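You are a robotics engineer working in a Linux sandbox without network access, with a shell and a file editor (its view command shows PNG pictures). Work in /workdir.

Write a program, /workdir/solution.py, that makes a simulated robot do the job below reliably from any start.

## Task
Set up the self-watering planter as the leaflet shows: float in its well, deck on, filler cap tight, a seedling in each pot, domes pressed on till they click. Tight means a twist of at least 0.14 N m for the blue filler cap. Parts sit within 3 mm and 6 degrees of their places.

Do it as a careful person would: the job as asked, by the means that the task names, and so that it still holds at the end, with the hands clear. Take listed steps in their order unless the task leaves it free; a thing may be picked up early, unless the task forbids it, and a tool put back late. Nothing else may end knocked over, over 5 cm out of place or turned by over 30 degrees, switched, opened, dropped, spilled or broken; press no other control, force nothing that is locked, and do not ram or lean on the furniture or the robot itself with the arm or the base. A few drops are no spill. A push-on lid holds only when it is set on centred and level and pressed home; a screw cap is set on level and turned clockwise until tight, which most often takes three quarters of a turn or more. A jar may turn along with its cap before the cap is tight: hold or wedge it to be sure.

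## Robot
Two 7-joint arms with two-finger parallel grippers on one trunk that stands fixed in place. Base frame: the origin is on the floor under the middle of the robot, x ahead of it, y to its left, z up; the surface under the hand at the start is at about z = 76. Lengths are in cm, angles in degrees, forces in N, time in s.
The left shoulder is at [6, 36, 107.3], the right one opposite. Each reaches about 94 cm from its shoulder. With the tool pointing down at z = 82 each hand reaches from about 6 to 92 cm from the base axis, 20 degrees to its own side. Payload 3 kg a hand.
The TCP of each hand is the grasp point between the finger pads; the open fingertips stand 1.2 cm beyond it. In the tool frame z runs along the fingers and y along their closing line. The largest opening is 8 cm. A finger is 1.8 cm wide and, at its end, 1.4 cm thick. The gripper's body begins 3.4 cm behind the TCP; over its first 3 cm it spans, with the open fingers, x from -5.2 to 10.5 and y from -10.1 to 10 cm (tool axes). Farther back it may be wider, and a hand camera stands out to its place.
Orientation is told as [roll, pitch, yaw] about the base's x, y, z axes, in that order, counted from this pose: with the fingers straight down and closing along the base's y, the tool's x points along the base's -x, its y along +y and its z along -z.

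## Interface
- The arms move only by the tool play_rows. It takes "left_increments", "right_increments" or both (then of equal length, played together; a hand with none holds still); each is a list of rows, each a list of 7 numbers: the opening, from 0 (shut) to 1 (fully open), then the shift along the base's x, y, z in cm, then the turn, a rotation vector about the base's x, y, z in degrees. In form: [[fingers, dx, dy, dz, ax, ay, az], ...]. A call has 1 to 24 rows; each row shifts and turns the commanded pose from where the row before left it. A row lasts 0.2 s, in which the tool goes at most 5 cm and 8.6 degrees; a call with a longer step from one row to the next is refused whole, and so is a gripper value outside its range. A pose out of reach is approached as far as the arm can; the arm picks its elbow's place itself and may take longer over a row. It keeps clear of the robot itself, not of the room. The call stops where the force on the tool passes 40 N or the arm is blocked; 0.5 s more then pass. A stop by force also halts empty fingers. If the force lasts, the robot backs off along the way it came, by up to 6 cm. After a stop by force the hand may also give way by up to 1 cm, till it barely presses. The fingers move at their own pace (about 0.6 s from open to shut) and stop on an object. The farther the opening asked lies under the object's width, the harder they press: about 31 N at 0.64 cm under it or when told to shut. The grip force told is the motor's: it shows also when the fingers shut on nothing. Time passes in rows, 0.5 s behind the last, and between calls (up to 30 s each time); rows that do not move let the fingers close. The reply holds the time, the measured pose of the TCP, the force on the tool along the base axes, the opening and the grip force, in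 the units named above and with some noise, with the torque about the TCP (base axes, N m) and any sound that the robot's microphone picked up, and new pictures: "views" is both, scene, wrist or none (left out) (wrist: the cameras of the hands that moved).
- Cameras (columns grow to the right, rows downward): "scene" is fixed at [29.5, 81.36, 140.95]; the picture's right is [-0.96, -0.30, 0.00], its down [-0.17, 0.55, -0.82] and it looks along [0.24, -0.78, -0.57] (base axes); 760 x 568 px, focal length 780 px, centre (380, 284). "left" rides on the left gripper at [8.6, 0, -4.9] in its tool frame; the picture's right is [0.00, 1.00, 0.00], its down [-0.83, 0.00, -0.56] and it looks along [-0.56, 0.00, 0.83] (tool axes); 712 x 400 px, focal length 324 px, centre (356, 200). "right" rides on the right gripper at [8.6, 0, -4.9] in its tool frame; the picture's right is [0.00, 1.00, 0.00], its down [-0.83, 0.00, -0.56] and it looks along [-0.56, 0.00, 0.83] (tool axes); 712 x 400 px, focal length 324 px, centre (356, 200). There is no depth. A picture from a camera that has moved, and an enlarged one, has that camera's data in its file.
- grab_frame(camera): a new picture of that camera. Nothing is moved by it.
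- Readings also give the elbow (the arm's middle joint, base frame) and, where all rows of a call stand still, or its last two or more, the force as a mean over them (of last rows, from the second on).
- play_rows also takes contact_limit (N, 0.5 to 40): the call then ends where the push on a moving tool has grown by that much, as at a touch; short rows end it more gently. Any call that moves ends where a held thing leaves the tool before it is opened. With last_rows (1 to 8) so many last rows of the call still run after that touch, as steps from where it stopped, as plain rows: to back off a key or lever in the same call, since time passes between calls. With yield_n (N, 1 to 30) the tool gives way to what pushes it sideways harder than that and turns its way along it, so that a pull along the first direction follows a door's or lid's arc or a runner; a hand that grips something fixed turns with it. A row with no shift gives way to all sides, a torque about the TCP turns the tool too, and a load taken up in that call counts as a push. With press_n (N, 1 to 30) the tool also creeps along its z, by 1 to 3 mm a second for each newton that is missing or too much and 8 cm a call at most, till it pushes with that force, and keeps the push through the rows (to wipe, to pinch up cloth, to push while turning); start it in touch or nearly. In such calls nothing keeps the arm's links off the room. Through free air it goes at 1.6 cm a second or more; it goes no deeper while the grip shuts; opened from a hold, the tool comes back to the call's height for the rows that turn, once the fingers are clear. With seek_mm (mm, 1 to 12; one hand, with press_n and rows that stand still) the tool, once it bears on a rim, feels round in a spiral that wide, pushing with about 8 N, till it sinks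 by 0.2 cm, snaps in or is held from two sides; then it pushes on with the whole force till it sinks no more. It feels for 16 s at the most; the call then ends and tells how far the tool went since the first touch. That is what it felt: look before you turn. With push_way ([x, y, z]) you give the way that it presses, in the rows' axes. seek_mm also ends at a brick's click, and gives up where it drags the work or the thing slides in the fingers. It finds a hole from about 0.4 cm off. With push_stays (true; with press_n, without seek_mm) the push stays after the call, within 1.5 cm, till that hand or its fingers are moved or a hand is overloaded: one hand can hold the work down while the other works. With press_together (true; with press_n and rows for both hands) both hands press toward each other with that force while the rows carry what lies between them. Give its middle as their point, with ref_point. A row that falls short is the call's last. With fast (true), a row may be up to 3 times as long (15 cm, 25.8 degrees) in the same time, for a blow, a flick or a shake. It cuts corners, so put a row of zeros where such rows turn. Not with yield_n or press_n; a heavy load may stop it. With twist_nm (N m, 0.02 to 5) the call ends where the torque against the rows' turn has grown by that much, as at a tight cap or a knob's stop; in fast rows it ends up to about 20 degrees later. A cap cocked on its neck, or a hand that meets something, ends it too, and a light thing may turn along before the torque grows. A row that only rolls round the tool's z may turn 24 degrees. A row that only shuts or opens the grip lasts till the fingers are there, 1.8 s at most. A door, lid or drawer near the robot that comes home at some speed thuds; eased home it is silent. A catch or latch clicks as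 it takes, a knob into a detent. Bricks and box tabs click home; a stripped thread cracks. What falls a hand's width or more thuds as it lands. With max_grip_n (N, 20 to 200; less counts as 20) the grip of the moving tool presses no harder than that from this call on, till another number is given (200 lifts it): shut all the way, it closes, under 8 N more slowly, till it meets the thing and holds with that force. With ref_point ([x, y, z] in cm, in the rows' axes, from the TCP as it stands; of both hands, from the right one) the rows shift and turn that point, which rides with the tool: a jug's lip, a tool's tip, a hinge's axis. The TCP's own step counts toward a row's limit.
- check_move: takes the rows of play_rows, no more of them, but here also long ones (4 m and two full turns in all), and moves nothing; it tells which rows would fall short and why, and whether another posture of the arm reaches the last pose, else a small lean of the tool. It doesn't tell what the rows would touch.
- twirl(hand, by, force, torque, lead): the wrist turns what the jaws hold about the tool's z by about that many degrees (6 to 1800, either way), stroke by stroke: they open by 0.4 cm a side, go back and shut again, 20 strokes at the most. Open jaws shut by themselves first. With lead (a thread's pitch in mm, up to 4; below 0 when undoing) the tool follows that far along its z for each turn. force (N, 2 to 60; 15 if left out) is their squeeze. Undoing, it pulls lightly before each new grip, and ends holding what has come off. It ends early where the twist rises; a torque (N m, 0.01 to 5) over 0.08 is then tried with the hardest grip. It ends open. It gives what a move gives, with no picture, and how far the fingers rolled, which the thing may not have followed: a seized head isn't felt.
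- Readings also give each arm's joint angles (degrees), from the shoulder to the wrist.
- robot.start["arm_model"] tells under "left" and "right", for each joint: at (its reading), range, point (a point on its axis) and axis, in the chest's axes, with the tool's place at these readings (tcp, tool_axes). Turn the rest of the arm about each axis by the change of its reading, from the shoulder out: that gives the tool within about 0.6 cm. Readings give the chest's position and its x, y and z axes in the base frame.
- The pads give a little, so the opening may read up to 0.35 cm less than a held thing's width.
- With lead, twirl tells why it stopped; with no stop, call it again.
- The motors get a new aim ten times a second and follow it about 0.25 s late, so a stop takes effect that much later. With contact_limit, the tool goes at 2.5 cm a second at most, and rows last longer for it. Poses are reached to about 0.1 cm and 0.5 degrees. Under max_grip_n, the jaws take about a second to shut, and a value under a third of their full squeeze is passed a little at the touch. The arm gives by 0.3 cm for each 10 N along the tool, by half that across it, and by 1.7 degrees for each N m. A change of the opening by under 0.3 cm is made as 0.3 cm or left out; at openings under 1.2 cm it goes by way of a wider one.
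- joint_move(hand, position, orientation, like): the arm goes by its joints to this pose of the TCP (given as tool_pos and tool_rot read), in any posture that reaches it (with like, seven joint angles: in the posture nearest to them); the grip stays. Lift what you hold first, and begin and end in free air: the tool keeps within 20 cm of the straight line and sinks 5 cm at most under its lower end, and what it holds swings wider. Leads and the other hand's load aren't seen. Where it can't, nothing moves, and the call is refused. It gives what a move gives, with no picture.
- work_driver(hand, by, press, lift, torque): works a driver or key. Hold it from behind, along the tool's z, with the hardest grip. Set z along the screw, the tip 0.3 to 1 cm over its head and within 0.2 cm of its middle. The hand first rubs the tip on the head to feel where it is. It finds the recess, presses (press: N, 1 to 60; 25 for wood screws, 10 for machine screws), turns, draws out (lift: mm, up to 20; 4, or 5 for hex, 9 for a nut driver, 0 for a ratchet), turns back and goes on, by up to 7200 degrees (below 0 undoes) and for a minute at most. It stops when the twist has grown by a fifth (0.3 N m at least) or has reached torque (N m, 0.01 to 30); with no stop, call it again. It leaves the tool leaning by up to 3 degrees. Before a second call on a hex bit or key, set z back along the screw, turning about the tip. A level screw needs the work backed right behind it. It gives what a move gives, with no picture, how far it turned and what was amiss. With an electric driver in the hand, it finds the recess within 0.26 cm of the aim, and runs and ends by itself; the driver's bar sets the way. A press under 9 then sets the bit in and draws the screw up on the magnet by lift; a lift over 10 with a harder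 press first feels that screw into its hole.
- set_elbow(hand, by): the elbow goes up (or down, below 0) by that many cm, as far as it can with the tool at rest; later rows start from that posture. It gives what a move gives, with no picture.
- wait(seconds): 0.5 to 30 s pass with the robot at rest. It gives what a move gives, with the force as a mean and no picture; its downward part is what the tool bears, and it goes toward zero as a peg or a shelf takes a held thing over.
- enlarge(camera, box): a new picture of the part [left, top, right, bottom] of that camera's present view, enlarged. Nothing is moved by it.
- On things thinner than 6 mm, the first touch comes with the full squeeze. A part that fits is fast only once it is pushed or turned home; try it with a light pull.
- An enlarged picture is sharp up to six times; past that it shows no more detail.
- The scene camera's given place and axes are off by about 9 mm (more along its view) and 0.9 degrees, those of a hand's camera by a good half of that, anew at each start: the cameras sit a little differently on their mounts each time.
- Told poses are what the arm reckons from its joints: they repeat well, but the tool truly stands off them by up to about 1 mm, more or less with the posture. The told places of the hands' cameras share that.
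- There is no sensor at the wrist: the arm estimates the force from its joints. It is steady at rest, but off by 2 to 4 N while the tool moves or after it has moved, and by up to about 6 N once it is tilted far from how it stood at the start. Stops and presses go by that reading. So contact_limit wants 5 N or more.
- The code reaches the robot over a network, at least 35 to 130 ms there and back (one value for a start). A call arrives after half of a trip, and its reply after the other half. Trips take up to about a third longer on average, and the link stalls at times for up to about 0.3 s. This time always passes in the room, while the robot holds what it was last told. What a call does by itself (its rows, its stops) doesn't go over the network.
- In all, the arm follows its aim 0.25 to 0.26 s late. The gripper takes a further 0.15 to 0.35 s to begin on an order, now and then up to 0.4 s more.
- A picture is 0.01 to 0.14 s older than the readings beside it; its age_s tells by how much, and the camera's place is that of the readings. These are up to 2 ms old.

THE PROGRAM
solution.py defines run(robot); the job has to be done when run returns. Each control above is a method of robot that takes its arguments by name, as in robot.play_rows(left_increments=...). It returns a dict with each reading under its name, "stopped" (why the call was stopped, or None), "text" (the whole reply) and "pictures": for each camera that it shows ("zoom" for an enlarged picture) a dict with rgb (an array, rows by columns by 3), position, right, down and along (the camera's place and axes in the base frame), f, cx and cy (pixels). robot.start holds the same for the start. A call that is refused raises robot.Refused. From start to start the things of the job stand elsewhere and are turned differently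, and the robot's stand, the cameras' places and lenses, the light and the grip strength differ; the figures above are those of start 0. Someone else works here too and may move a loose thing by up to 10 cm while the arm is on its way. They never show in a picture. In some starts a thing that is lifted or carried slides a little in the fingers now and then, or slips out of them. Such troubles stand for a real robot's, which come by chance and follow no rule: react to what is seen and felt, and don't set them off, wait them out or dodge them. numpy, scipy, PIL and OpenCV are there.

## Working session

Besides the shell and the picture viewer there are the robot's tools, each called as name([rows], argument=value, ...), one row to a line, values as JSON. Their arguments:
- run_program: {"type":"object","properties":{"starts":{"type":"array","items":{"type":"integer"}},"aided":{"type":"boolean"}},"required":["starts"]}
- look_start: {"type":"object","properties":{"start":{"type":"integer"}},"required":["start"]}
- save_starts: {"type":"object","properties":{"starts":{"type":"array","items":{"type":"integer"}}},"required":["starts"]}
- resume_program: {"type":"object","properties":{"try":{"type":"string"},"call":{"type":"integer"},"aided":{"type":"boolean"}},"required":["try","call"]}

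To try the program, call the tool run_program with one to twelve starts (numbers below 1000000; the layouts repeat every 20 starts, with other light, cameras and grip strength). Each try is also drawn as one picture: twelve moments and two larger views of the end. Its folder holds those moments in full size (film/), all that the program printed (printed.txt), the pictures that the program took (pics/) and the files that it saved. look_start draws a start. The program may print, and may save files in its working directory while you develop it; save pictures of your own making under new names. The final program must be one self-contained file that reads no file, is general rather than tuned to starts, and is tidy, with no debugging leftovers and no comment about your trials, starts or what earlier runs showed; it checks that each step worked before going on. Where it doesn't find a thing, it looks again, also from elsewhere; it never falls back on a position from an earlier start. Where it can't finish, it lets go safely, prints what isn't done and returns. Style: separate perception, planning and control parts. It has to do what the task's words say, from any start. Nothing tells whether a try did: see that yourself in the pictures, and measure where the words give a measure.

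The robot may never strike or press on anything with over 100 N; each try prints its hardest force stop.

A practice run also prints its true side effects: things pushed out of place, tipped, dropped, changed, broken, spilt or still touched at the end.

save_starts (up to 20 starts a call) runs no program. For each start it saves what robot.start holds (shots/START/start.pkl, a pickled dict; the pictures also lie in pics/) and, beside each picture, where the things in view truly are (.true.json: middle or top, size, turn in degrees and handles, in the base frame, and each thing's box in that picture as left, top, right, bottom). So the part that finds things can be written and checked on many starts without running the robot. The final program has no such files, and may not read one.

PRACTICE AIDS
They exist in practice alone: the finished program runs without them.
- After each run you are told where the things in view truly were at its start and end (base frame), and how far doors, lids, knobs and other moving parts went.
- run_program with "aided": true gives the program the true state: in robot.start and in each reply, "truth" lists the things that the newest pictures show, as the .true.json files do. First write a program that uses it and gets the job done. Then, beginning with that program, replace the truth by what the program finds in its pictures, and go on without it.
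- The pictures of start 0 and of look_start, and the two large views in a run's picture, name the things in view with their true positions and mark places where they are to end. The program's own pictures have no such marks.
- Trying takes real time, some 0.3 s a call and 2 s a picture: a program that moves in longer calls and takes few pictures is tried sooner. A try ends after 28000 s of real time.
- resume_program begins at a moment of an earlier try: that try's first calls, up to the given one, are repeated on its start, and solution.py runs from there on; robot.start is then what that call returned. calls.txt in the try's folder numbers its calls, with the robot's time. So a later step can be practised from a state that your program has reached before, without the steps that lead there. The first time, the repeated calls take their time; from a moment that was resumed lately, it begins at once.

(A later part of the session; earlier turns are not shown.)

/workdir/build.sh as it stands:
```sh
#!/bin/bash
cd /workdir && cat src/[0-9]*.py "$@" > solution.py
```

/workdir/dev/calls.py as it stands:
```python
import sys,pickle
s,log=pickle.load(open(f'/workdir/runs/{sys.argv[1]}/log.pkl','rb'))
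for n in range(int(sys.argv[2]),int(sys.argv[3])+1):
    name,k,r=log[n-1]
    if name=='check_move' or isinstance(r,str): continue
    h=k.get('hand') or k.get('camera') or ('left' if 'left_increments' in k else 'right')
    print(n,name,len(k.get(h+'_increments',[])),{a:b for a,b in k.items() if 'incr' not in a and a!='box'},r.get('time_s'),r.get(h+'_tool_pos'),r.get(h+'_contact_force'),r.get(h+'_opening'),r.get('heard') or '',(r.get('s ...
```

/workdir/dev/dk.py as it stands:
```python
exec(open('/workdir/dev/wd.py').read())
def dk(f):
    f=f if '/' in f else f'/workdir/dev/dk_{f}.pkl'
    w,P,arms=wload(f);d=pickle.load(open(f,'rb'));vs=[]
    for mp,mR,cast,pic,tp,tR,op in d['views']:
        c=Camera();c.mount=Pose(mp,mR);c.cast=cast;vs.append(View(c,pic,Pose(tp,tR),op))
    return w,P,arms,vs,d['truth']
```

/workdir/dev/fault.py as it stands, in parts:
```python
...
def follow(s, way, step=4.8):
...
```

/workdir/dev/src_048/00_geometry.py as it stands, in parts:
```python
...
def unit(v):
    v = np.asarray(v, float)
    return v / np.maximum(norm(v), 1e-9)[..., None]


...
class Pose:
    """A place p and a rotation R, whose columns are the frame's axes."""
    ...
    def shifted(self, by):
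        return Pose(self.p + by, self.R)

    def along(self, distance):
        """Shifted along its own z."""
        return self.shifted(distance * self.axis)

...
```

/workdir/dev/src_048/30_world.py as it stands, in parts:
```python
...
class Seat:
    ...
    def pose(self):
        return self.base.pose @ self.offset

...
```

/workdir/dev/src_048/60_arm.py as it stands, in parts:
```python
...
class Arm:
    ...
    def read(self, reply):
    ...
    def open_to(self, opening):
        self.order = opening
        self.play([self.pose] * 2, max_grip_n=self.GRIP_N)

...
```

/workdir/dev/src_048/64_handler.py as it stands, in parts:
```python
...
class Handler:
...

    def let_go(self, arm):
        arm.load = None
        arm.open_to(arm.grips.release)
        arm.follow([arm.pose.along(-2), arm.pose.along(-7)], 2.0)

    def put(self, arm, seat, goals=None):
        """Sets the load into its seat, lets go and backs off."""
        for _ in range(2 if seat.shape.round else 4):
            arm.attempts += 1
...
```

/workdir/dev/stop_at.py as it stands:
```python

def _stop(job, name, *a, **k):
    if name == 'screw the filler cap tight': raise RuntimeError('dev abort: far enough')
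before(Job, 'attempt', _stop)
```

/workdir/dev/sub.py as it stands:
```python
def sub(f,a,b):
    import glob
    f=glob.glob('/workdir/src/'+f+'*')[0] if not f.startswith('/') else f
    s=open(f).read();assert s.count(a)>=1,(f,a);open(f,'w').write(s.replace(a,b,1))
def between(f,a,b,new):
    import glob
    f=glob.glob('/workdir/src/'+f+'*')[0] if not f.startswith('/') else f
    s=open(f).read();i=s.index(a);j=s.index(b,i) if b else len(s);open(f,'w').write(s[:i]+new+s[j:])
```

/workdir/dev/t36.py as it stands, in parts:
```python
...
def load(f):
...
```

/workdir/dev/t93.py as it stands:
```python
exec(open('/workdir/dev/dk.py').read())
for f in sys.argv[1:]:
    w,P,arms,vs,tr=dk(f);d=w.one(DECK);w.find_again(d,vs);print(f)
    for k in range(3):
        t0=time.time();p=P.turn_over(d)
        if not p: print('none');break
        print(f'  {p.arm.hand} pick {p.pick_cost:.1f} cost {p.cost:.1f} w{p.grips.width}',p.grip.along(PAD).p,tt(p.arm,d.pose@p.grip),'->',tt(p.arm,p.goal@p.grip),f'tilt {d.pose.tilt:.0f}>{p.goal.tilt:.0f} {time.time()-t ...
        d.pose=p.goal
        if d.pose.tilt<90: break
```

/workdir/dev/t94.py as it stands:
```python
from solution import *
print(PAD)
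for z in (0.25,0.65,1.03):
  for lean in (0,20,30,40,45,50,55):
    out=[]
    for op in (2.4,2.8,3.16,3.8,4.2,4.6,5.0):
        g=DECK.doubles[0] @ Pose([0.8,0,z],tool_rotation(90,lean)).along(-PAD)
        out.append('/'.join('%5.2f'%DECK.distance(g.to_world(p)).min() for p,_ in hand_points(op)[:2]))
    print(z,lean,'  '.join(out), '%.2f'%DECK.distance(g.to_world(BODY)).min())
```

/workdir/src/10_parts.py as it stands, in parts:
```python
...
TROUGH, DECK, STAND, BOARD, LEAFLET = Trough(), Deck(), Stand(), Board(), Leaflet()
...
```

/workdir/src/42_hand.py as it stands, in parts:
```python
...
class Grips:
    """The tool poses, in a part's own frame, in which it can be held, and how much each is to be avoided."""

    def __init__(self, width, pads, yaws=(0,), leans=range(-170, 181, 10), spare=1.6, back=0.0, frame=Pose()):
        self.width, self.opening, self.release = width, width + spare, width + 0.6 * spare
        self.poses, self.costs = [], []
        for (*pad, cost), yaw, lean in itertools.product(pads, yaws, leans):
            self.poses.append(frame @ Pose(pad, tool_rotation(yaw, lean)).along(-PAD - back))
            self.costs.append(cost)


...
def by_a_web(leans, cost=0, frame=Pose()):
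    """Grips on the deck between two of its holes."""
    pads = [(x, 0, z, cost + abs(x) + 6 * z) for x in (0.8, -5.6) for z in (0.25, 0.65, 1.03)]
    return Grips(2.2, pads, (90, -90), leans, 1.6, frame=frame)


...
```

```bash
cd /workdir && echo $PYTHONPATH; PYTHONPATH=.:$PYTHONPATH python dev/t94.py; sed -n 36,56p runs/051_start0/trace.txt; python dev/calls.py 051_start0 205 216
```

```text
0.3
0.25 0 -0.09/ 0.65   0.09/ 0.65   0.25/ 0.65   0.52/ 0.65   0.68/ 0.65   0.83/ 0.72   0.93/ 0.81 3.45
0.25 20 -0.13/ 0.24   0.04/ 0.24   0.20/ 0.24   0.36/ 0.27   0.51/ 0.40   0.64/ 0.52   0.72/ 0.60 2.51
0.25 30 -0.14/ 0.00   0.04/ 0.00   0.08/ 0.00   0.31/ 0.22   0.45/ 0.35   0.58/ 0.47   0.66/ 0.55 1.99
0.25 40 -0.14/-0.24  -0.10/-0.17   0.04/-0.03   0.28/ 0.20   0.42/ 0.30   0.55/ 0.30   0.63/ 0.30 1.52
0.25 45 -0.25/-0.14  -0.10/-0.14   0.04/-0.03   0.28/ 0.14   0.42/ 0.14   0.54/ 0.14   0.62/ 0.14 1.33
0.25 50 -0.14/-0.03  -0.10/-0.03   0.04/-0.03   0.28/ 0.02   0.42/ 0.04   0.55/-0.03   0.63/-0.03 1.20
0.25 55 -0.10/-0.19  -0.03/-0.19   0.05/-0.14   0.29/ 0.01   0.43/ 0.03   0.56/-0.06   0.64/-0.16 1.14
0.65 0 -0.09/ 1.05   0.09/ 1.05   0.25/ 1.05   0.52/ 1.05   0.68/ 1.05   0.83/ 1.05   0.93/ 1.05 3.85
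0.65 20 -0.11/ 0.64  -0.04/ 0.64   0.11/ 0.64   0.36/ 0.64   0.51/ 0.64   0.64/ 0.64   0.72/ 0.64 2.91
0.65 30 -0.18/ 0.40  -0.08/ 0.40   0.07/ 0.40   0.31/ 0.40   0.45/ 0.40   0.58/ 0.47   0.66/ 0.55 2.37
0.65 40 -0.10/ 0.16   0.04/ 0.16   0.04/ 0.16   0.28/ 0.20   0.42/ 0.33   0.55/ 0.45   0.63/ 0.53 1.86
0.65 45 -0.12/ 0.04   0.06/ 0.04   0.15/ 0.04   0.28/ 0.20   0.42/ 0.34   0.54/ 0.45   0.62/ 0.53 1.63
0.65 50 -0.10/-0.08   0.04/-0.08   0.04/-0.02   0.28/ 0.22   0.42/ 0.35   0.55/ 0.37   0.63/ 0.37 1.42
0.65 55 -0.09/-0.19  -0.07/-0.14   0.05/-0.00   0.29/ 0.21   0.43/ 0.21   0.56/ 0.21   0.64/ 0.21 1.26
1.03 0 -0.09/ 1.43   0.09/ 1.43   0.25/ 1.43   0.52/ 1.43   0.68/ 1.43   0.83/ 1.43   0.93/ 1.43 4.23
1.03 20 -0.03/ 1.02  -0.01/ 1.02   0.11/ 1.02   0.36/ 1.02   0.51/ 1.02   0.64/ 1.02   0.72/ 1.02 3.29
1.03 30 -0.02/ 0.78   0.11/ 0.78   0.20/ 0.78   0.31/ 0.78   0.45/ 0.78   0.58/ 0.78   0.66/ 0.78 2.68
1.03 40 -0.02/ 0.54   0.13/ 0.54   0.24/ 0.54   0.42/ 0.54   0.42/ 0.54   0.55/ 0.54   0.63/ 0.54 2.20
1.03 45  0.00/ 0.42   0.19/ 0.42   0.22/ 0.42   0.49/ 0.42   0.53/ 0.42   0.54/ 0.45   0.62/ 0.53 1.94
1.03 50 -0.02/ 0.30   0.13/ 0.30   0.24/ 0.30   0.42/ 0.30   0.42/ 0.35   0.55/ 0.47   0.63/ 0.54 1.69
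1.03 55  0.01/ 0.19   0.09/ 0.19   0.25/ 0.19   0.31/ 0.23   0.43/ 0.37   0.56/ 0.49   0.64/ 0.56 1.47
  320 185   lowered left 0.01 off [0.01 0.01 0.01] F [ 0.3 -0.9  0.3] op 2.14 dq 3
  324 188   refit deck 1 s0.80 m0.82 n2 [54.9   9.06 82.31] t180  err[0.   0.06 0.01] tilt 179.8/180 yaw-0.2
  324 188 take right deck w2.2 cost 31.9 [60.5  8.8 83.7] y-90 l[50. -0.] -> [47.7  3.  85.8] tilt 180>70
  324 188 LIVE
  366 195   refit deck 1 s0.84 m0.89 n1 [54.87  9.04 82.33] t180  err[-0.03  0.04  0.03] tilt 179.6/180 yaw-0.0
  370 198   refit deck 1 s0.78 m0.86 n1 [54.9   9.04 82.32] t180  err[0.   0.04 0.02] tilt 179.5/180 yaw-0.1
  370 198   refit deck 2 s0.86 m0.90 n1 [54.89  9.04 82.32] t180  err[-0.01  0.04  0.02] tilt 179.6/180 yaw-0.1
  392 209   held deck m0.66 slid [-0.04 -0.05  0.09] [0.1  0.01 0.71]  err[0.04 0.15 0.02] tilt 69.6/69 yaw2.5
  399 213   lowered left 0.03 off [-0.02  0.01  0.03] F [ 0.6 -0.7  2.5] op 2.11 dq 2
  402 216 !! To put the deck on: the deck is no longer as it was seen.
  430 232   found again deck s0.80 m0.78 n131 [39.86  0.69 79.65] 2  err[-0.04  0.09 -0.05] tilt 161.2/161 yaw-0.2
  430 232 take left deck w2.2 cost 28.7 [34.1  0.3 79.2] y-79 l[ 51. -12.] -> [47.7 12.  85.9] tilt 161>70
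  451 236   refit deck 1 s0.85 m0.88 n2 [39.9   0.63 79.66] t161  err[ 0.    0.03 -0.04] tilt 161.3/161 yaw-0.2
  456 239   refit deck 1 s0.80 m0.86 n1 [39.9   0.61 79.7 ] t161  err[-0.    0.01 -0.  ] tilt 161.1/161 yaw-0.2
  456 239   refit deck 2 s0.88 m0.90 n1 [39.9   0.62 79.68] t161  err[ 0.    0.02 -0.02] tilt 161.2/161 yaw-0.2
  472 249   held deck m0.82 slid [-0.    0.04 -0.02] [-0.04  0.01 -0.23]  err[ 0.01  0.02 -0.05] tilt 70.2/71 yaw0.4
  478 253   lowered left 0.07 off [ 0.02 -0.03  0.07] F [-0.5 -2.6 -1. ] op 2.14 dq 37
  481 256 !! To put the deck on: the deck is no longer as it was seen.
  503 269   unwound left [-14. -39. -16. 152. -11.  67. -22.]
  511 273   found again deck s0.76 m0.73 n54 [46.8  14.36 83.91] 3  err[-0.    0.06  0.01] tilt 0.4/0 yaw-0.3
  511 273 take right deck w2.2 cost 2.4 [47.6 14.4 83.4] y93 l[0. 0.] -> [51.3  5.  82.4] tilt 0>0
205 play_rows 7 {} 380.9 [60.5, 8.82, 87.18] [1.0, -0.2, -0.7] 2.11  
207 play_rows 24 {} 386.6 [42.09, 5.64, 94.16] [1.2, 1.5, -1.4] 2.11  
208 play_rows 23 {} 391.9 [42.12, 2.56, 91.11] [1.3, 0.6, 2.5] 2.11  
209 enlarge 0 {'camera': 'right'} None None None None  
210 play_rows 6 {} 394.3 [42.03, 2.42, 86.62] [0.4, 0.3, 1.2] 2.11  
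211 play_rows 2 {} 395.2 [42.02, 2.44, 86.52] [0.4, -0.3, 0.9] 2.11  
212 play_rows 2 {} 396.2 [41.99, 2.55, 86.61] [0.4, -0.4, 0.8] 2.11  
213 play_rows 9 {'contact_limit': 6.0} 398.6 [42.0, 2.48, 85.89] [0.6, -0.7, 2.5] 2.11  
214 play_rows 2 {'max_grip_n': 20} 400.0 [42.0, 2.44, 85.84] [0.4, -1.1, 1.4] 3.12  
215 play_rows 9 {} 402.3 [41.96, -3.63, 89.28] [1.0, 0.8, 2.3] 3.12  
216 enlarge 0 {'camera': 'right'} None None None None  
```

```bash
cd /workdir && python - <<'EOF'
exec(open('/workdir/dev/sub.py').read())
sub('42','''    def __init__(self, width, pads, yaws=(0,), leans=range(-170, 181, 10), spare=1.6, back=0.0, frame=Pose()):
        self.width, self.opening, self.release = width, width + spare, width + 0.6 * spare
''','''    def __init__(self, width, pads, yaws=(0,), leans=range(-170, 181, 10), spare=1.6, back=0.0, frame=Pose(),
                 release=None):
        self.width, self.opening, self.release = width, width + spare, release or width + 0.6 * spare
''')
sub('42','''    return Grips(2.2, pads, (90, -90), leans, 1.6, frame=frame)''','''    return Grips(2.2, pads, (90, -90), leans, 1.8, frame=frame, release=4.6)''')
sub('64','''    def let_go(self, arm):
        arm.load = None
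        arm.open_to(arm.grips.release)
        arm.follow([arm.pose.along(-2), arm.pose.along(-7)], 2.0)
''','''    def let_go(self, arm):
        """Opens the fingers and draws them back; from behind a deck on edge they go level, lest it hang on them."""
        load, arm.load = arm.load, None
        level = load.shape is DECK and load.pose.tilt < 120 and arm.pose.axis @ load.pose.axis > 0
        arm.open_to(arm.grips.release)
        free = arm.pose.shifted(-3.5 * unit(arm.pose.axis * [1, 1, 0])) if level else arm.pose.along(-2)
        arm.follow([free, free.along(-5)], 0.4 if level else 2.0)
''')
EOF
./build.sh; python dev/t93.py 049_start0_164 049_start12_190 049_start14_217 049_start9_183
```

```text
049_start0_164
  left pick 4.1 cost 7.7 w2.2 [ 0.8  -0.    0.25] [60.4  4.2 78.9] y8 l[-1.  0.] -> [54.1  9.  83.5] y-90 l[0. 0.] tilt 179>180 1s [ 0.88  8.51 -4.99]
  right pick 18.7 cost 31.3 w2.2 [-5.6  -0.   -0.15] [60.5  8.8 83.7] y-90 l[50.  0.] -> [42.1  2.6 86. ] y90 l[60.  0.] tilt 180>70 1s [ -5.57   1.5  -10.24]
049_start12_190
  left pick 4.0 cost 7.7 w2.2 [0.8  0.   0.25] [74.4  4.1 79. ] y3 l[-2. -1.] -> [68.  11.8 83.4] y-92 l[-0. -0.] tilt 178>180 1s [ 0.89  8.5  -5.  ]
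  right pick 16.4 cost 28.2 w2.2 [-5.6   0.   -0.15] [74.4 11.4 83.7] y-92 l[50. -2.] -> [55.7  2.8 85.9] y88 l[60. -2.] tilt 180>70 1s [ -5.62   1.45 -10.25]
049_start14_217
  right pick 8.6 cost 12.4 w2.2 [ 0.8  -0.   -0.53] [59.7 -2.9 79.6] y0 l[ 3. -2.] -> [ 48.5 -13.   84.2] y-85 l[10.  0.] tilt 168>180 1s [ 0.8  -7.62 -7.32]
  right pick 15.5 cost 26.7 w2.2 [-5.6   0.   -0.15] [ 42.1 -13.3  83.6] y94 l[-50.  -4.] -> [41.7 -7.9 85.8] y95 l[60.  5.] tilt 180>70 1s [ -5.6    1.47 -10.24]
049_start9_183
  left pick 19.1 cost 35.5 w2.2 [-5.6   0.   -0.53] [62.9  4.7 79.2] y7 l[-7. 33.] -> [64.2  0.3 85.6] y-89 l[-65.  -1.] tilt 168>70 1s [ -5.55   2.3  -10.25]
```

```bash
cd /workdir && python dev/mkdeck.py 4:0.35,0.5 6:0.5,0.6 14:0.65,0.5 19:0.25,0.6 9:0.5 16:0.7 12:0.6 0:0.7; ./build.sh dev/hook9.py dev/fault.py dev/stop_at.py; head -3 dev/fault.py; python -c "import solution"
```

```text
_FT={(62.98, 27.97, 112.93): [0.35, 0.5], (54.24, 11.7, 107.3): [0.5, 0.6], (48.97, 20.33, 110.3): [0.65, 0.5], (49.22, 31.09, 112.27): [0.25, 0.6], (56.71, 27.87, 107.39): [0.5], (58.32, 33.21, 105.05): [0.7], (53.03, 28.43, 112.12): [0.6], (52.91, 32.06, 109.75): [0.7]}
_FAULTS=[]
```

run_program(starts=[4,6,14,19,9,16,12,0], aided=true)

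```text
start 4: the program ran to its end; ended at 427 s after 277 calls; force stops 0; side effects: none; picture: runs/052_start4/film.png
truly, at the start (base frame, cm): white planter trough middle [52.4, 0.7, 80.0], turned 90.0 degrees; cork float middle [62.6, -29.9, 79.9], turned -48.0 degrees; green planter deck middle [67.3, 0.0, 79.3], turned -90.0 degrees; small clay pot middle [51.7, 33.7, 78.0], turned -156.0 degrees; basil seedling plug middle [45.7, 23.5, 77.6], turned 68.0 degrees; small clay pot middle [58.7, 34.3, 78.0], turned -4.0 degrees; basil seedling plug middle [63.3, 16.6, 80.4], turned 178.0 degrees; small clay pot middle [68.7, 26.2, 79.1], turned -90.0 degrees; basil seedling plug middle [61.5, 24.9, 80.4], turned -11.0 degrees; clear dome middle [49.6, -27.3, 79.0], turned 34.0 degrees; clear dome middle [76.0, -30.5, 78.3], turned -135.0 degrees; clear dome middle [75.8, -12.6, 78.3], turned 56.0 degrees; blue filler cap middle [72.1, -20.1, 77.6], turned 126.0 degrees; soda stand head middle [88.0, -8.0, 114.5], slid to 0.0 (shut 0.0, open 15.0); soda siphon stand gas button middle [88.0, -8.0, 117.0], slid to -0.0 (shut 0.0, open 0.6); planter leaflet middle [81.4, 20.6, 89.3], turned -90.0 degrees
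truly, at the end (base frame, cm): white planter trough middle [55.8, 0.8, 80.0], turned 88.0 degrees; cork float middle [56.2, 11.2, 80.7], turned -79.0 degrees; green planter deck middle [55.8, 0.8, 83.4], turned 88.0 degrees; small clay pot middle [51.7, 33.7, 78.0], turned -156.0 degrees; basil seedling plug middle [45.7, 23.5, 77.6], turned 68.0 degrees; small clay pot middle [58.7, 34.3, 78.0], turned -4.0 degrees; basil seedling plug middle [63.3, 16.6, 80.4], turned 178.0 degrees; small clay pot middle [68.7, 26.2, 79.1], turned -90.0 degrees; basil seedling plug middle [61.5, 24.9, 80.4], turned -11.0 degrees; clear dome middle [49.6, -27.3, 79.0], turned 34.0 degrees; clear dome middle [76.0, -30.5, 78.3], turned -135.0 degrees; clear dome middle [75.8, -12.6, 78.3], turned 56.0 degrees; blue filler cap middle [72.2, -20.1, 77.6], turned 126.0 degrees; potting work board middle [61.5, 0.0, 77.1], turned -90.0 degrees; planter leaflet middle [81.4, 20.6, 89.3], turned -90.0 degrees; soda bottle middle [87.0, -21.0, 85.7], turned 90.0 degrees
truly, parts that move: soda stand head slides from 0 (shut) to 150 (open) mm: 0 at the start, 0 to 0 on the way, 0 at the end; soda siphon stand gas button slides from 0 (shut) to 6 (open) mm: -0 at the start, -0 to -0 on the way, -0 at the end; lighter trigger slides from 0 (shut) to 3 (open) mm: -0 at the start, -0 to -0 on the way, -0 at the end; music box lid turns from 0 (shut) to 100 (open) degrees: -0 at the start, -0 to -0 on the way, -0 at the end; coffee mill crank turns from 0 (shut) to 360 (open) degrees: 0 at the start, 0 to 0 on the way, 0 at the end
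177 To put the deck on: the deck was dropped on purpose.
210 To put the deck on: the deck was dropped on purpose.
dev abort: far enough
calls 277 pictures 77 sim 427 real 748 cpu 117

start 6: the program ran to its end; ended at 546 s after 306 calls; force stops 0; side effects: none; picture: runs/052_start6/film.png
truly, at the start (base frame, cm): white planter trough middle [49.1, -5.2, 80.0], turned 93.0 degrees; cork float middle [68.9, -19.3, 78.8], turned 64.0 degrees; green planter deck middle [62.3, -5.0, 79.3], turned -90.0 degrees; small clay pot middle [49.3, 21.2, 79.1], turned -90.0 degrees; basil seedling plug middle [41.0, 13.5, 77.6], turned -91.0 degrees; small clay pot middle [56.5, 21.2, 79.1], turned -90.0 degrees; basil seedling plug middle [56.5, 14.0, 80.4], turned -90.0 degrees; small clay pot middle [63.7, 21.2, 79.1], turned -90.0 degrees; basil seedling plug middle [63.7, 14.0, 80.4], turned -90.0 degrees; clear dome middle [51.1, -28.7, 79.4], turned 20.0 degrees; clear dome middle [59.4, -24.9, 79.4], turned 92.0 degrees; clear dome middle [67.2, -33.8, 79.0], turned -176.0 degrees; blue filler cap middle [68.8, -26.4, 76.7], turned 106.0 degrees; planter leaflet middle [76.4, 15.6, 89.3], turned -90.0 degrees; potting work board middle [56.5, -5.0, 77.1], turned -90.0 degrees; soda stand head middle [83.0, -13.0, 114.5], slid to 0.0 (shut 0.0, open 15.0)
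truly, at the end (base frame, cm): white planter trough middle [49.1, -5.2, 80.0], turned 93.0 degrees; cork float middle [48.6, 5.2, 80.7], turned 169.0 degrees; green planter deck middle [60.0, -3.8, 78.9], turned 82.0 degrees; small clay pot middle [49.3, 21.2, 79.1], turned -90.0 degrees; basil seedling plug middle [41.0, 13.5, 77.6], turned -91.0 degrees; small clay pot middle [56.5, 21.2, 79.1], turned -90.0 degrees; basil seedling plug middle [56.5, 14.0, 80.4], turned -90.0 degrees; small clay pot middle [63.7, 21.2, 79.1], turned -90.0 degrees; basil seedling plug middle [63.7, 14.0, 80.4], turned -90.0 degrees; clear dome middle [51.1, -28.7, 79.4], turned 20.0 degrees; clear dome middle [59.4, -24.9, 79.4], turned 92.0 degrees; clear dome middle [67.2, -33.8, 79.0], turned -176.0 degrees; blue filler cap middle [68.8, -26.4, 76.7], turned 106.0 degrees; soda stand head middle [83.0, -13.0, 114.5], slid to 0.0 (shut 0.0, open 15.0); soda siphon stand gas button middle [83.0, -13.0, 117.0], slid to -0.0 (shut 0.0, open 0.6); potting work board middle [56.5, -5.0, 77.1], turned -90.0 degrees
truly, parts that move: soda stand head slides from 0 (shut) to 150 (open) mm: 0 at the start, 0 to 0 on the way, 0 at the end; lighter trigger slides from 0 (shut) to 3 (open) mm: -0 at the start, -0 to -0 on the way, -0 at the end; coffee mill crank turns from 0 (shut) to 360 (open) degrees: 0 at the start, 0 to 0 on the way, 0 at the end; soda siphon stand gas button slides from 0 (shut) to 6 (open) mm: -0 at the start, -0 to -0 on the way, -0 at the end
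128 To put the float in its well: the float does not sit as it should.
164 To put the deck on: the deck was dropped on purpose.
201 To put the deck on: the deck was dropped on purpose.
218 To put the deck on: no deck can be grasped.
230 To put the deck on: no deck can be grasped.
242 To put the deck on: no deck can be grasped.
254 To put the deck on: no deck can be grasped.
266 To put the deck on: no deck can be grasped.
282 To put the deck on: no deck can be grasped.
294 To put the deck on: no deck can be grasped.
306 To put the deck on: no deck can be grasped.
dev abort
calls 306 pictures 89 sim 546 real 850 cpu 187

start 14: the program ran to its end; ended at 368 s after 242 calls; force stops 0; side effects: none; picture: runs/052_start14/film.png
truly, at the start (base frame, cm): white planter trough middle [45.4, -5.7, 79.9], turned 119.0 degrees; cork float middle [64.2, -24.4, 79.9], turned 86.0 degrees; green planter deck middle [62.3, -5.0, 79.3], turned -90.0 degrees; small clay pot middle [50.0, 28.7, 78.0], turned -4.0 degrees; basil seedling plug middle [41.0, 15.5, 77.6], turned 90.0 degrees; small clay pot middle [56.5, 21.2, 79.1], turned -90.0 degrees; basil seedling plug middle [51.7, 14.0, 80.4], turned 111.0 degrees; small clay pot middle [63.7, 21.2, 79.1], turned -90.0 degrees; basil seedling plug middle [63.7, 14.0, 80.4], turned -90.0 degrees; clear dome middle [46.6, -26.0, 79.4], turned -33.0 degrees; clear dome middle [56.5, -31.2, 79.4], turned -90.0 degrees; clear dome middle [71.6, -34.8, 78.3], turned -83.0 degrees; blue filler cap middle [56.6, -24.2, 77.8], turned -71.0 degrees; soda stand head middle [83.0, -13.0, 114.5], slid to 0.0 (shut 0.0, open 15.0); soda siphon stand gas button middle [83.0, -13.0, 117.0], slid to -0.0 (shut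 0.0, open 0.6); coffee pot middle [57.0, -46.3, 80.5], turned 90.0 degrees
truly, at the end (base frame, cm): white planter trough middle [50.6, -5.7, 80.0], turned 94.0 degrees; cork float middle [49.8, 4.6, 80.7], turned 146.0 degrees; green planter deck middle [50.7, -5.7, 83.4], turned 94.0 degrees; small clay pot middle [50.0, 28.7, 78.0], turned -4.0 degrees; basil seedling plug middle [41.0, 15.5, 77.6], turned 90.0 degrees; small clay pot middle [56.5, 21.2, 79.1], turned -90.0 degrees; basil seedling plug middle [51.7, 14.0, 80.4], turned 111.0 degrees; small clay pot middle [63.7, 21.2, 79.1], turned -90.0 degrees; basil seedling plug middle [63.7, 14.0, 80.4], turned -90.0 degrees; clear dome middle [46.6, -26.0, 79.4], turned -33.0 degrees; clear dome middle [56.5, -31.2, 79.4], turned -90.0 degrees; clear dome middle [71.6, -34.8, 78.3], turned -83.0 degrees; blue filler cap middle [56.6, -24.2, 77.8], turned -71.0 degrees; potting work board middle [56.5, -5.0, 77.1], turned -90.0 degrees; planter leaflet middle [76.4, 15.6, 89.3], turned -90.0 degrees; lighter trigger middle [51.5, 60.6, 78.8], slid to -0.0 (shut 0.0, open 0.3)
truly, parts that move: soda stand head slides from 0 (shut) to 150 (open) mm: 0 at the start, 0 to 0 on the way, 0 at the end; soda siphon stand gas button slides from 0 (shut) to 6 (open) mm: -0 at the start, -0 to -0 on the way, -0 at the end; lighter trigger slides from 0 (shut) to 3 (open) mm: -0 at the start, -0 to -0 on the way, -0 at the end; coffee mill crank turns from 0 (shut) to 360 (open) degrees: 0 at the start, 0 to 0 on the way, 0 at the end
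171 To put the deck on: the deck was dropped on purpose.
203 To put the deck on: the deck was dropped on purpose.
dev abort: far enough
calls 242 pictures 69 sim 367 real 631 cpu 106

start 19: the program ran to its end; ended at 364 s after 226 calls; force stops 0; side effects: none; picture: runs/052_start19/film.png
truly, at the start (base frame, cm): white planter trough middle [64.6, 3.3, 80.0], turned 86.0 degrees; cork float middle [80.2, -10.9, 79.9], turned 28.0 degrees; green planter deck middle [77.3, 10.0, 79.3], turned -90.0 degrees; small clay pot middle [69.8, 22.6, 79.1], turned -104.0 degrees; basil seedling plug middle [63.0, 28.1, 80.4], turned -146.0 degrees; small clay pot middle [71.5, 36.2, 79.1], turned -90.0 degrees; basil seedling plug middle [64.1, 46.1, 77.6], turned 178.0 degrees; small clay pot middle [78.7, 36.2, 79.1], turned -90.0 degrees; basil seedling plug middle [70.3, 29.2, 80.4], turned 45.0 degrees; clear dome middle [64.3, -16.2, 79.4], turned -90.0 degrees; clear dome middle [71.5, -16.2, 79.4], turned -90.0 degrees; clear dome middle [86.9, -12.3, 78.3], turned 175.0 degrees; blue filler cap middle [85.3, -2.9, 76.7], turned 62.0 degrees; coffee pot middle [72.0, -31.3, 80.5], turned 90.0 degrees; potting work board middle [71.5, 10.0, 77.1], turned -90.0 degrees; soda bottle middle [97.0, -11.0, 85.7], turned 90.0 degrees
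truly, at the end (base frame, cm): white planter trough middle [64.6, 3.3, 80.0], turned 86.0 degrees; cork float middle [65.3, 13.7, 80.7], turned 72.0 degrees; green planter deck middle [64.5, 3.3, 83.4], turned 86.0 degrees; small clay pot middle [69.8, 22.6, 79.1], turned -104.0 degrees; basil seedling plug middle [63.0, 28.1, 80.4], turned -146.0 degrees; small clay pot middle [71.5, 36.2, 79.1], turned -90.0 degrees; basil seedling plug middle [64.1, 46.1, 77.6], turned 178.0 degrees; small clay pot middle [78.7, 36.2, 79.1], turned -90.0 degrees; basil seedling plug middle [70.3, 29.2, 80.4], turned 44.0 degrees; clear dome middle [64.3, -16.2, 79.4], turned -90.0 degrees; clear dome middle [71.5, -16.2, 79.4], turned -90.0 degrees; clear dome middle [86.9, -12.3, 78.3], turned 175.0 degrees; blue filler cap middle [85.3, -2.9, 76.7], turned 62.0 degrees; potting work board middle [71.5, 10.0, 77.1], turned -90.0 degrees; soda bottle middle [97.0, -11.0, 85.7], turned 90.0 degrees; coffee pot middle [72.0, -31.3, 80.5], turned 90.0 degrees
truly, parts that move: soda stand head slides from 0 (shut) to 150 (open) mm: 0 at the start, 0 to 0 on the way, 0 at the end; coffee mill crank turns from 0 (shut) to 360 (open) degrees: 0 at the start, 0 to 0 on the way, 0 at the end
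149 To put the deck on: the deck was dropped on purpose.
183 To put the deck on: the deck was dropped on purpose.
dev abort: far enough
calls 226 pictures 64 sim 364 real 665 cpu 118

start 9: the program ran to its end; ended at 402 s after 244 calls; force stops 0; side effects: none; picture: runs/052_start9/film.png
truly, at the start (base frame, cm): white planter trough middle [49.9, -4.4, 79.9], turned -140.0 degrees; cork float middle [77.9, -13.4, 78.8], turned 48.0 degrees; green planter deck middle [67.3, 0.0, 79.3], turned -90.0 degrees; small clay pot middle [54.3, 26.2, 79.1], turned -90.0 degrees; basil seedling plug middle [55.4, 20.0, 80.4], turned -40.0 degrees; small clay pot middle [61.2, 29.2, 79.1], turned 31.0 degrees; basil seedling plug middle [63.0, 20.2, 80.4], turned -6.0 degrees; small clay pot middle [68.7, 26.2, 79.1], turned -90.0 degrees; basil seedling plug middle [68.7, 19.0, 80.4], turned -90.0 degrees; clear dome middle [52.6, -26.5, 79.4], turned -15.0 degrees; clear dome middle [76.8, -23.1, 78.3], turned -27.0 degrees; clear dome middle [66.5, -24.2, 79.4], turned -95.0 degrees; blue filler cap middle [57.0, -18.8, 77.8], turned -90.0 degrees; planter leaflet middle [81.4, 20.6, 89.3], turned -90.0 degrees; soda stand head middle [88.0, -8.0, 114.5], slid to 0.0 (shut 0.0, open 15.0); potting work board middle [61.5, 0.0, 77.1], turned -90.0 degrees
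truly, at the end (base frame, cm): white planter trough middle [54.9, -0.9, 80.0], turned -90.0 degrees; cork float middle [54.9, -11.2, 80.7], turned 138.0 degrees; green planter deck middle [54.9, -0.9, 83.4], turned -90.0 degrees; small clay pot middle [54.3, 26.2, 79.1], turned -90.0 degrees; basil seedling plug middle [55.4, 20.0, 80.4], turned -40.0 degrees; small clay pot middle [61.2, 29.2, 79.1], turned 31.0 degrees; basil seedling plug middle [63.0, 20.2, 80.4], turned -6.0 degrees; small clay pot middle [68.7, 26.2, 79.1], turned -90.0 degrees; basil seedling plug middle [68.7, 19.0, 80.4], turned -90.0 degrees; clear dome middle [52.6, -26.5, 79.4], turned -15.0 degrees; clear dome middle [76.8, -23.1, 78.3], turned -27.0 degrees; clear dome middle [66.5, -24.2, 79.4], turned -95.0 degrees; blue filler cap middle [57.0, -18.8, 77.8], turned -90.0 degrees; potting work board middle [61.5, 0.0, 77.1], turned -90.0 degrees; planter leaflet middle [81.4, 20.6, 89.3], turned -90.0 degrees; soda bottle middle [87.0, -21.0, 85.7], turned 90.0 degrees
truly, parts that move: soda stand head slides from 0 (shut) to 150 (open) mm: 0 at the start, 0 to 0 on the way, 0 at the end; music box lid turns from 0 (shut) to 100 (open) degrees: -0 at the start, -0 to -0 on the way, -0 at the end; coffee mill crank turns from 0 (shut) to 360 (open) degrees: 0 at the start, 0 to 0 on the way, 0 at the end; soda siphon stand gas button slides from 0 (shut) to 6 (open) mm: -0 at the start, -0 to -0 on the way, -0 at the end; lighter trigger slides from 0 (shut) to 3 (open) mm: -0 at the start, -0 to -0 on the way, -0 at the end
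172 To put the deck on: the deck was dropped on purpose.
204 To put the deck on: the deck slipped out of the fingers.
dev abort: far enough
calls 244 pictures 68 sim 402 real 678 cpu 118

start 16: the program ran to its end; ended at 653 s after 406 calls; force stops 0; side effects: none; picture: runs/052_start16/film.png
truly, at the start (base frame, cm): white planter trough middle [60.8, 2.8, 79.9], turned -127.0 degrees; cork float middle [83.6, -27.0, 78.8], turned -9.0 degrees; green planter deck middle [77.3, 5.0, 79.3], turned -90.0 degrees; small clay pot middle [65.9, 38.0, 78.0], turned 4.0 degrees; basil seedling plug middle [56.4, 24.0, 77.6], turned -112.0 degrees; small clay pot middle [72.7, 27.8, 79.1], turned -86.0 degrees; basil seedling plug middle [69.6, 21.2, 80.4], turned 0.0 degrees; small clay pot middle [77.1, 38.7, 78.0], turned 1.0 degrees; basil seedling plug middle [78.7, 24.0, 80.4], turned -90.0 degrees; clear dome middle [54.7, -21.5, 78.3], turned 165.0 degrees; clear dome middle [78.1, -17.6, 79.4], turned -115.0 degrees; clear dome middle [86.5, -16.4, 78.3], turned 99.0 degrees; blue filler cap middle [67.0, -13.8, 77.8], turned -90.0 degrees; coffee pot middle [72.0, -36.3, 80.5], turned 90.0 degrees; planter leaflet middle [91.4, 25.6, 89.3], turned -90.0 degrees; potting work board middle [71.5, 5.0, 77.1], turned -90.0 degrees
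truly, at the end (base frame, cm): white planter trough middle [66.1, 3.9, 80.0], turned -92.0 degrees; cork float middle [65.7, -6.5, 80.7], turned 66.0 degrees; green planter deck middle [66.0, 3.9, 83.4], turned -92.0 degrees; small clay pot middle [65.9, 38.0, 78.0], turned 4.0 degrees; basil seedling plug middle [56.4, 24.0, 77.6], turned -112.0 degrees; small clay pot middle [72.7, 27.8, 79.1], turned -86.0 degrees; basil seedling plug middle [69.6, 21.2, 80.4], turned 0.0 degrees; small clay pot middle [77.1, 38.7, 78.0], turned 1.0 degrees; basil seedling plug middle [78.7, 24.0, 80.4], turned -90.0 degrees; clear dome middle [54.7, -21.5, 78.3], turned 165.0 degrees; clear dome middle [78.1, -17.6, 79.4], turned -115.0 degrees; clear dome middle [86.5, -16.4, 78.3], turned 99.0 degrees; blue filler cap middle [67.0, -13.8, 77.8], turned -90.0 degrees; potting work board middle [71.5, 5.0, 77.1], turned -90.0 degrees; planter leaflet middle [91.4, 25.6, 89.3], turned -90.0 degrees; soda bottle middle [97.0, -16.0, 85.7], turned 90.0 degrees
truly, parts that move: soda stand head slides from 0 (shut) to 150 (open) mm: 0 at the start, 0 to 0 on the way, 0 at the end; coffee mill crank turns from 0 (shut) to 360 (open) degrees: 0 at the start, 0 to 0 on the way, 0 at the end
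172 To put the deck on: the deck was dropped on purpose.
238 To put the deck on: the deck is no longer as it was seen.
257 To put the deck on: the deck is no longer as it was seen.
301 To put the deck on: the deck is no longer as it was seen.
317 To put the deck on: a seedling is no longer where it was seen.
363 To put the deck on: the deck is no longer as it was seen.
dev abort: far enough
calls 406 pictures 111 sim 653 real 943 cpu 156

start 12: the program ran to its end; ended at 456 s after 285 calls; force stops 0; side effects: none; picture: runs/052_start12/film.png
truly, at the start (base frame, cm): white planter trough middle [63.1, 4.9, 80.0], turned -107.0 degrees; cork float middle [79.9, -27.0, 78.8], turned 103.0 degrees; green planter deck middle [77.3, 5.0, 79.3], turned -90.0 degrees; small clay pot middle [62.5, 32.5, 79.1], turned -124.0 degrees; basil seedling plug middle [64.3, 24.0, 80.4], turned -90.0 degrees; small clay pot middle [74.1, 38.9, 78.0], turned -18.0 degrees; basil seedling plug middle [71.5, 24.0, 80.4], turned -90.0 degrees; small clay pot middle [78.7, 31.2, 79.1], turned -90.0 degrees; basil seedling plug middle [76.9, 21.8, 80.4], turned -3.0 degrees; clear dome middle [61.8, -16.9, 79.4], turned -47.0 degrees; clear dome middle [87.7, -24.0, 78.3], turned 133.0 degrees; clear dome middle [84.9, -14.5, 78.3], turned -29.0 degrees; blue filler cap middle [70.6, -13.5, 77.8], turned 55.0 degrees; coffee pot middle [72.0, -36.3, 80.5], turned 90.0 degrees; soda stand head middle [98.0, -3.0, 114.5], slid to 0.0 (shut 0.0, open 15.0); soda siphon stand gas button middle [98.0, -3.0, 117.0], slid to -0.0 (shut 0.0, open 0.6)
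truly, at the end (base frame, cm): white planter trough middle [65.0, 4.9, 80.0], turned -92.0 degrees; cork float middle [64.7, -5.4, 80.7], turned 163.0 degrees; green planter deck middle [65.0, 4.9, 83.4], turned -92.0 degrees; small clay pot middle [62.5, 32.5, 79.1], turned -124.0 degrees; basil seedling plug middle [64.3, 24.0, 80.4], turned -90.0 degrees; small clay pot middle [74.1, 38.9, 78.0], turned -18.0 degrees; basil seedling plug middle [71.5, 24.0, 80.4], turned -90.0 degrees; small clay pot middle [78.7, 31.2, 79.1], turned -90.0 degrees; basil seedling plug middle [76.9, 21.8, 80.4], turned -3.0 degrees; clear dome middle [61.8, -16.9, 79.4], turned -46.0 degrees; clear dome middle [87.7, -24.0, 78.3], turned 133.0 degrees; clear dome middle [84.9, -14.5, 78.3], turned -29.0 degrees; blue filler cap middle [70.6, -13.5, 77.8], turned 55.0 degrees; potting work board middle [71.5, 5.0, 77.1], turned -90.0 degrees; planter leaflet middle [91.4, 25.6, 89.3], turned -90.0 degrees; soda bottle middle [97.0, -16.0, 85.7], turned 90.0 degrees
truly, parts that move: soda stand head slides from 0 (shut) to 150 (open) mm: 0 at the start, 0 to 0 on the way, 0 at the end; soda siphon stand gas button slides from 0 (shut) to 6 (open) mm: -0 at the start, -0 to -0 on the way, -0 at the end; coffee mill crank turns from 0 (shut) to 360 (open) degrees: 0 at the start, 0 to 0 on the way, 0 at the end
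174 To put the deck on: the deck was dropped on purpose.
241 To put the deck on: the deck is no longer as it was seen.
dev abort: far enough
calls 285 pictures 75 sim 456 real 715 cpu 110

start 0: the program ran to its end; ended at 428 s after 260 calls; force stops 0; side effects: none; picture: runs/052_start0/film.png
truly, at the start (base frame, cm): white planter trough middle [51.3, 5.0, 80.0], turned -90.0 degrees; cork float middle [71.0, -14.3, 78.8], turned -167.0 degrees; green planter deck middle [62.3, 5.0, 79.3], turned -90.0 degrees; small clay pot middle [48.1, 32.7, 79.1], turned -141.0 degrees; basil seedling plug middle [48.1, 22.5, 80.4], turned -80.0 degrees; small clay pot middle [55.4, 33.2, 79.1], turned -166.0 degrees; basil seedling plug middle [56.5, 24.0, 80.4], turned -90.0 degrees; small clay pot middle [63.7, 31.2, 79.1], turned -90.0 degrees; basil seedling plug middle [62.3, 25.2, 80.4], turned 123.0 degrees; clear dome middle [49.3, -21.2, 79.4], turned -90.0 degrees; clear dome middle [63.6, -13.0, 79.4], turned 180.0 degrees; clear dome middle [56.2, -14.0, 79.4], turned 150.0 degrees; blue filler cap middle [70.7, -23.1, 76.7], turned -70.0 degrees; coffee pot middle [57.0, -36.3, 80.5], turned 90.0 degrees; potting work board middle [56.5, 5.0, 77.1], turned -90.0 degrees; planter leaflet middle [76.4, 25.6, 89.3], turned -90.0 degrees
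truly, at the end (base frame, cm): white planter trough middle [51.3, 5.0, 80.0], turned -90.0 degrees; cork float middle [51.3, -5.4, 80.7], turned -62.0 degrees; green planter deck middle [51.3, 5.0, 83.4], turned -90.0 degrees; basil seedling plug middle [48.1, 22.5, 80.4], turned -80.0 degrees; small clay pot middle [55.4, 33.2, 79.1], turned -166.0 degrees; basil seedling plug middle [56.5, 24.0, 80.4], turned -90.0 degrees; small clay pot middle [63.7, 31.2, 79.1], turned -90.0 degrees; basil seedling plug middle [62.3, 25.2, 80.4], turned 123.0 degrees; clear dome middle [49.3, -21.2, 79.4], turned -90.0 degrees; clear dome middle [63.6, -13.0, 79.4], turned 180.0 degrees; clear dome middle [56.2, -14.0, 79.4], turned 150.0 degrees; blue filler cap middle [70.7, -23.1, 76.7], turned -70.0 degrees; potting work board middle [56.5, 5.0, 77.1], turned -90.0 degrees; planter leaflet middle [76.4, 25.6, 89.3], turned -90.0 degrees; soda bottle middle [82.0, -16.0, 85.7], turned 90.0 degrees; soda siphon stand middle [86.3, -3.0, 98.0], turned -90.0 degrees
truly, parts that move: lighter trigger slides from 0 (shut) to 3 (open) mm: -0 at the start, -0 to -0 on the way, -0 at the end; music box lid turns from 0 (shut) to 100 (open) degrees: -0 at the start, -0 to -0 on the way, -0 at the end; soda stand head slides from 0 (shut) to 150 (open) mm: 0 at the start, 0 to 0 on the way, 0 at the end; coffee mill crank turns from 0 (shut) to 360 (open) degrees: 0 at the start, 0 to 0 on the way, 0 at the end; soda siphon stand gas button slides from 0 (shut) to 6 (open) mm: -0 at the start, -0 to -0 on the way, -0 at the end
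149 To put the deck on: the deck was dropped on purpose.
215 To put the deck on: the deck is no longer as it was seen.
dev abort: far enough
calls 260 pictures 70 sim 428 real 731 cpu 120
```

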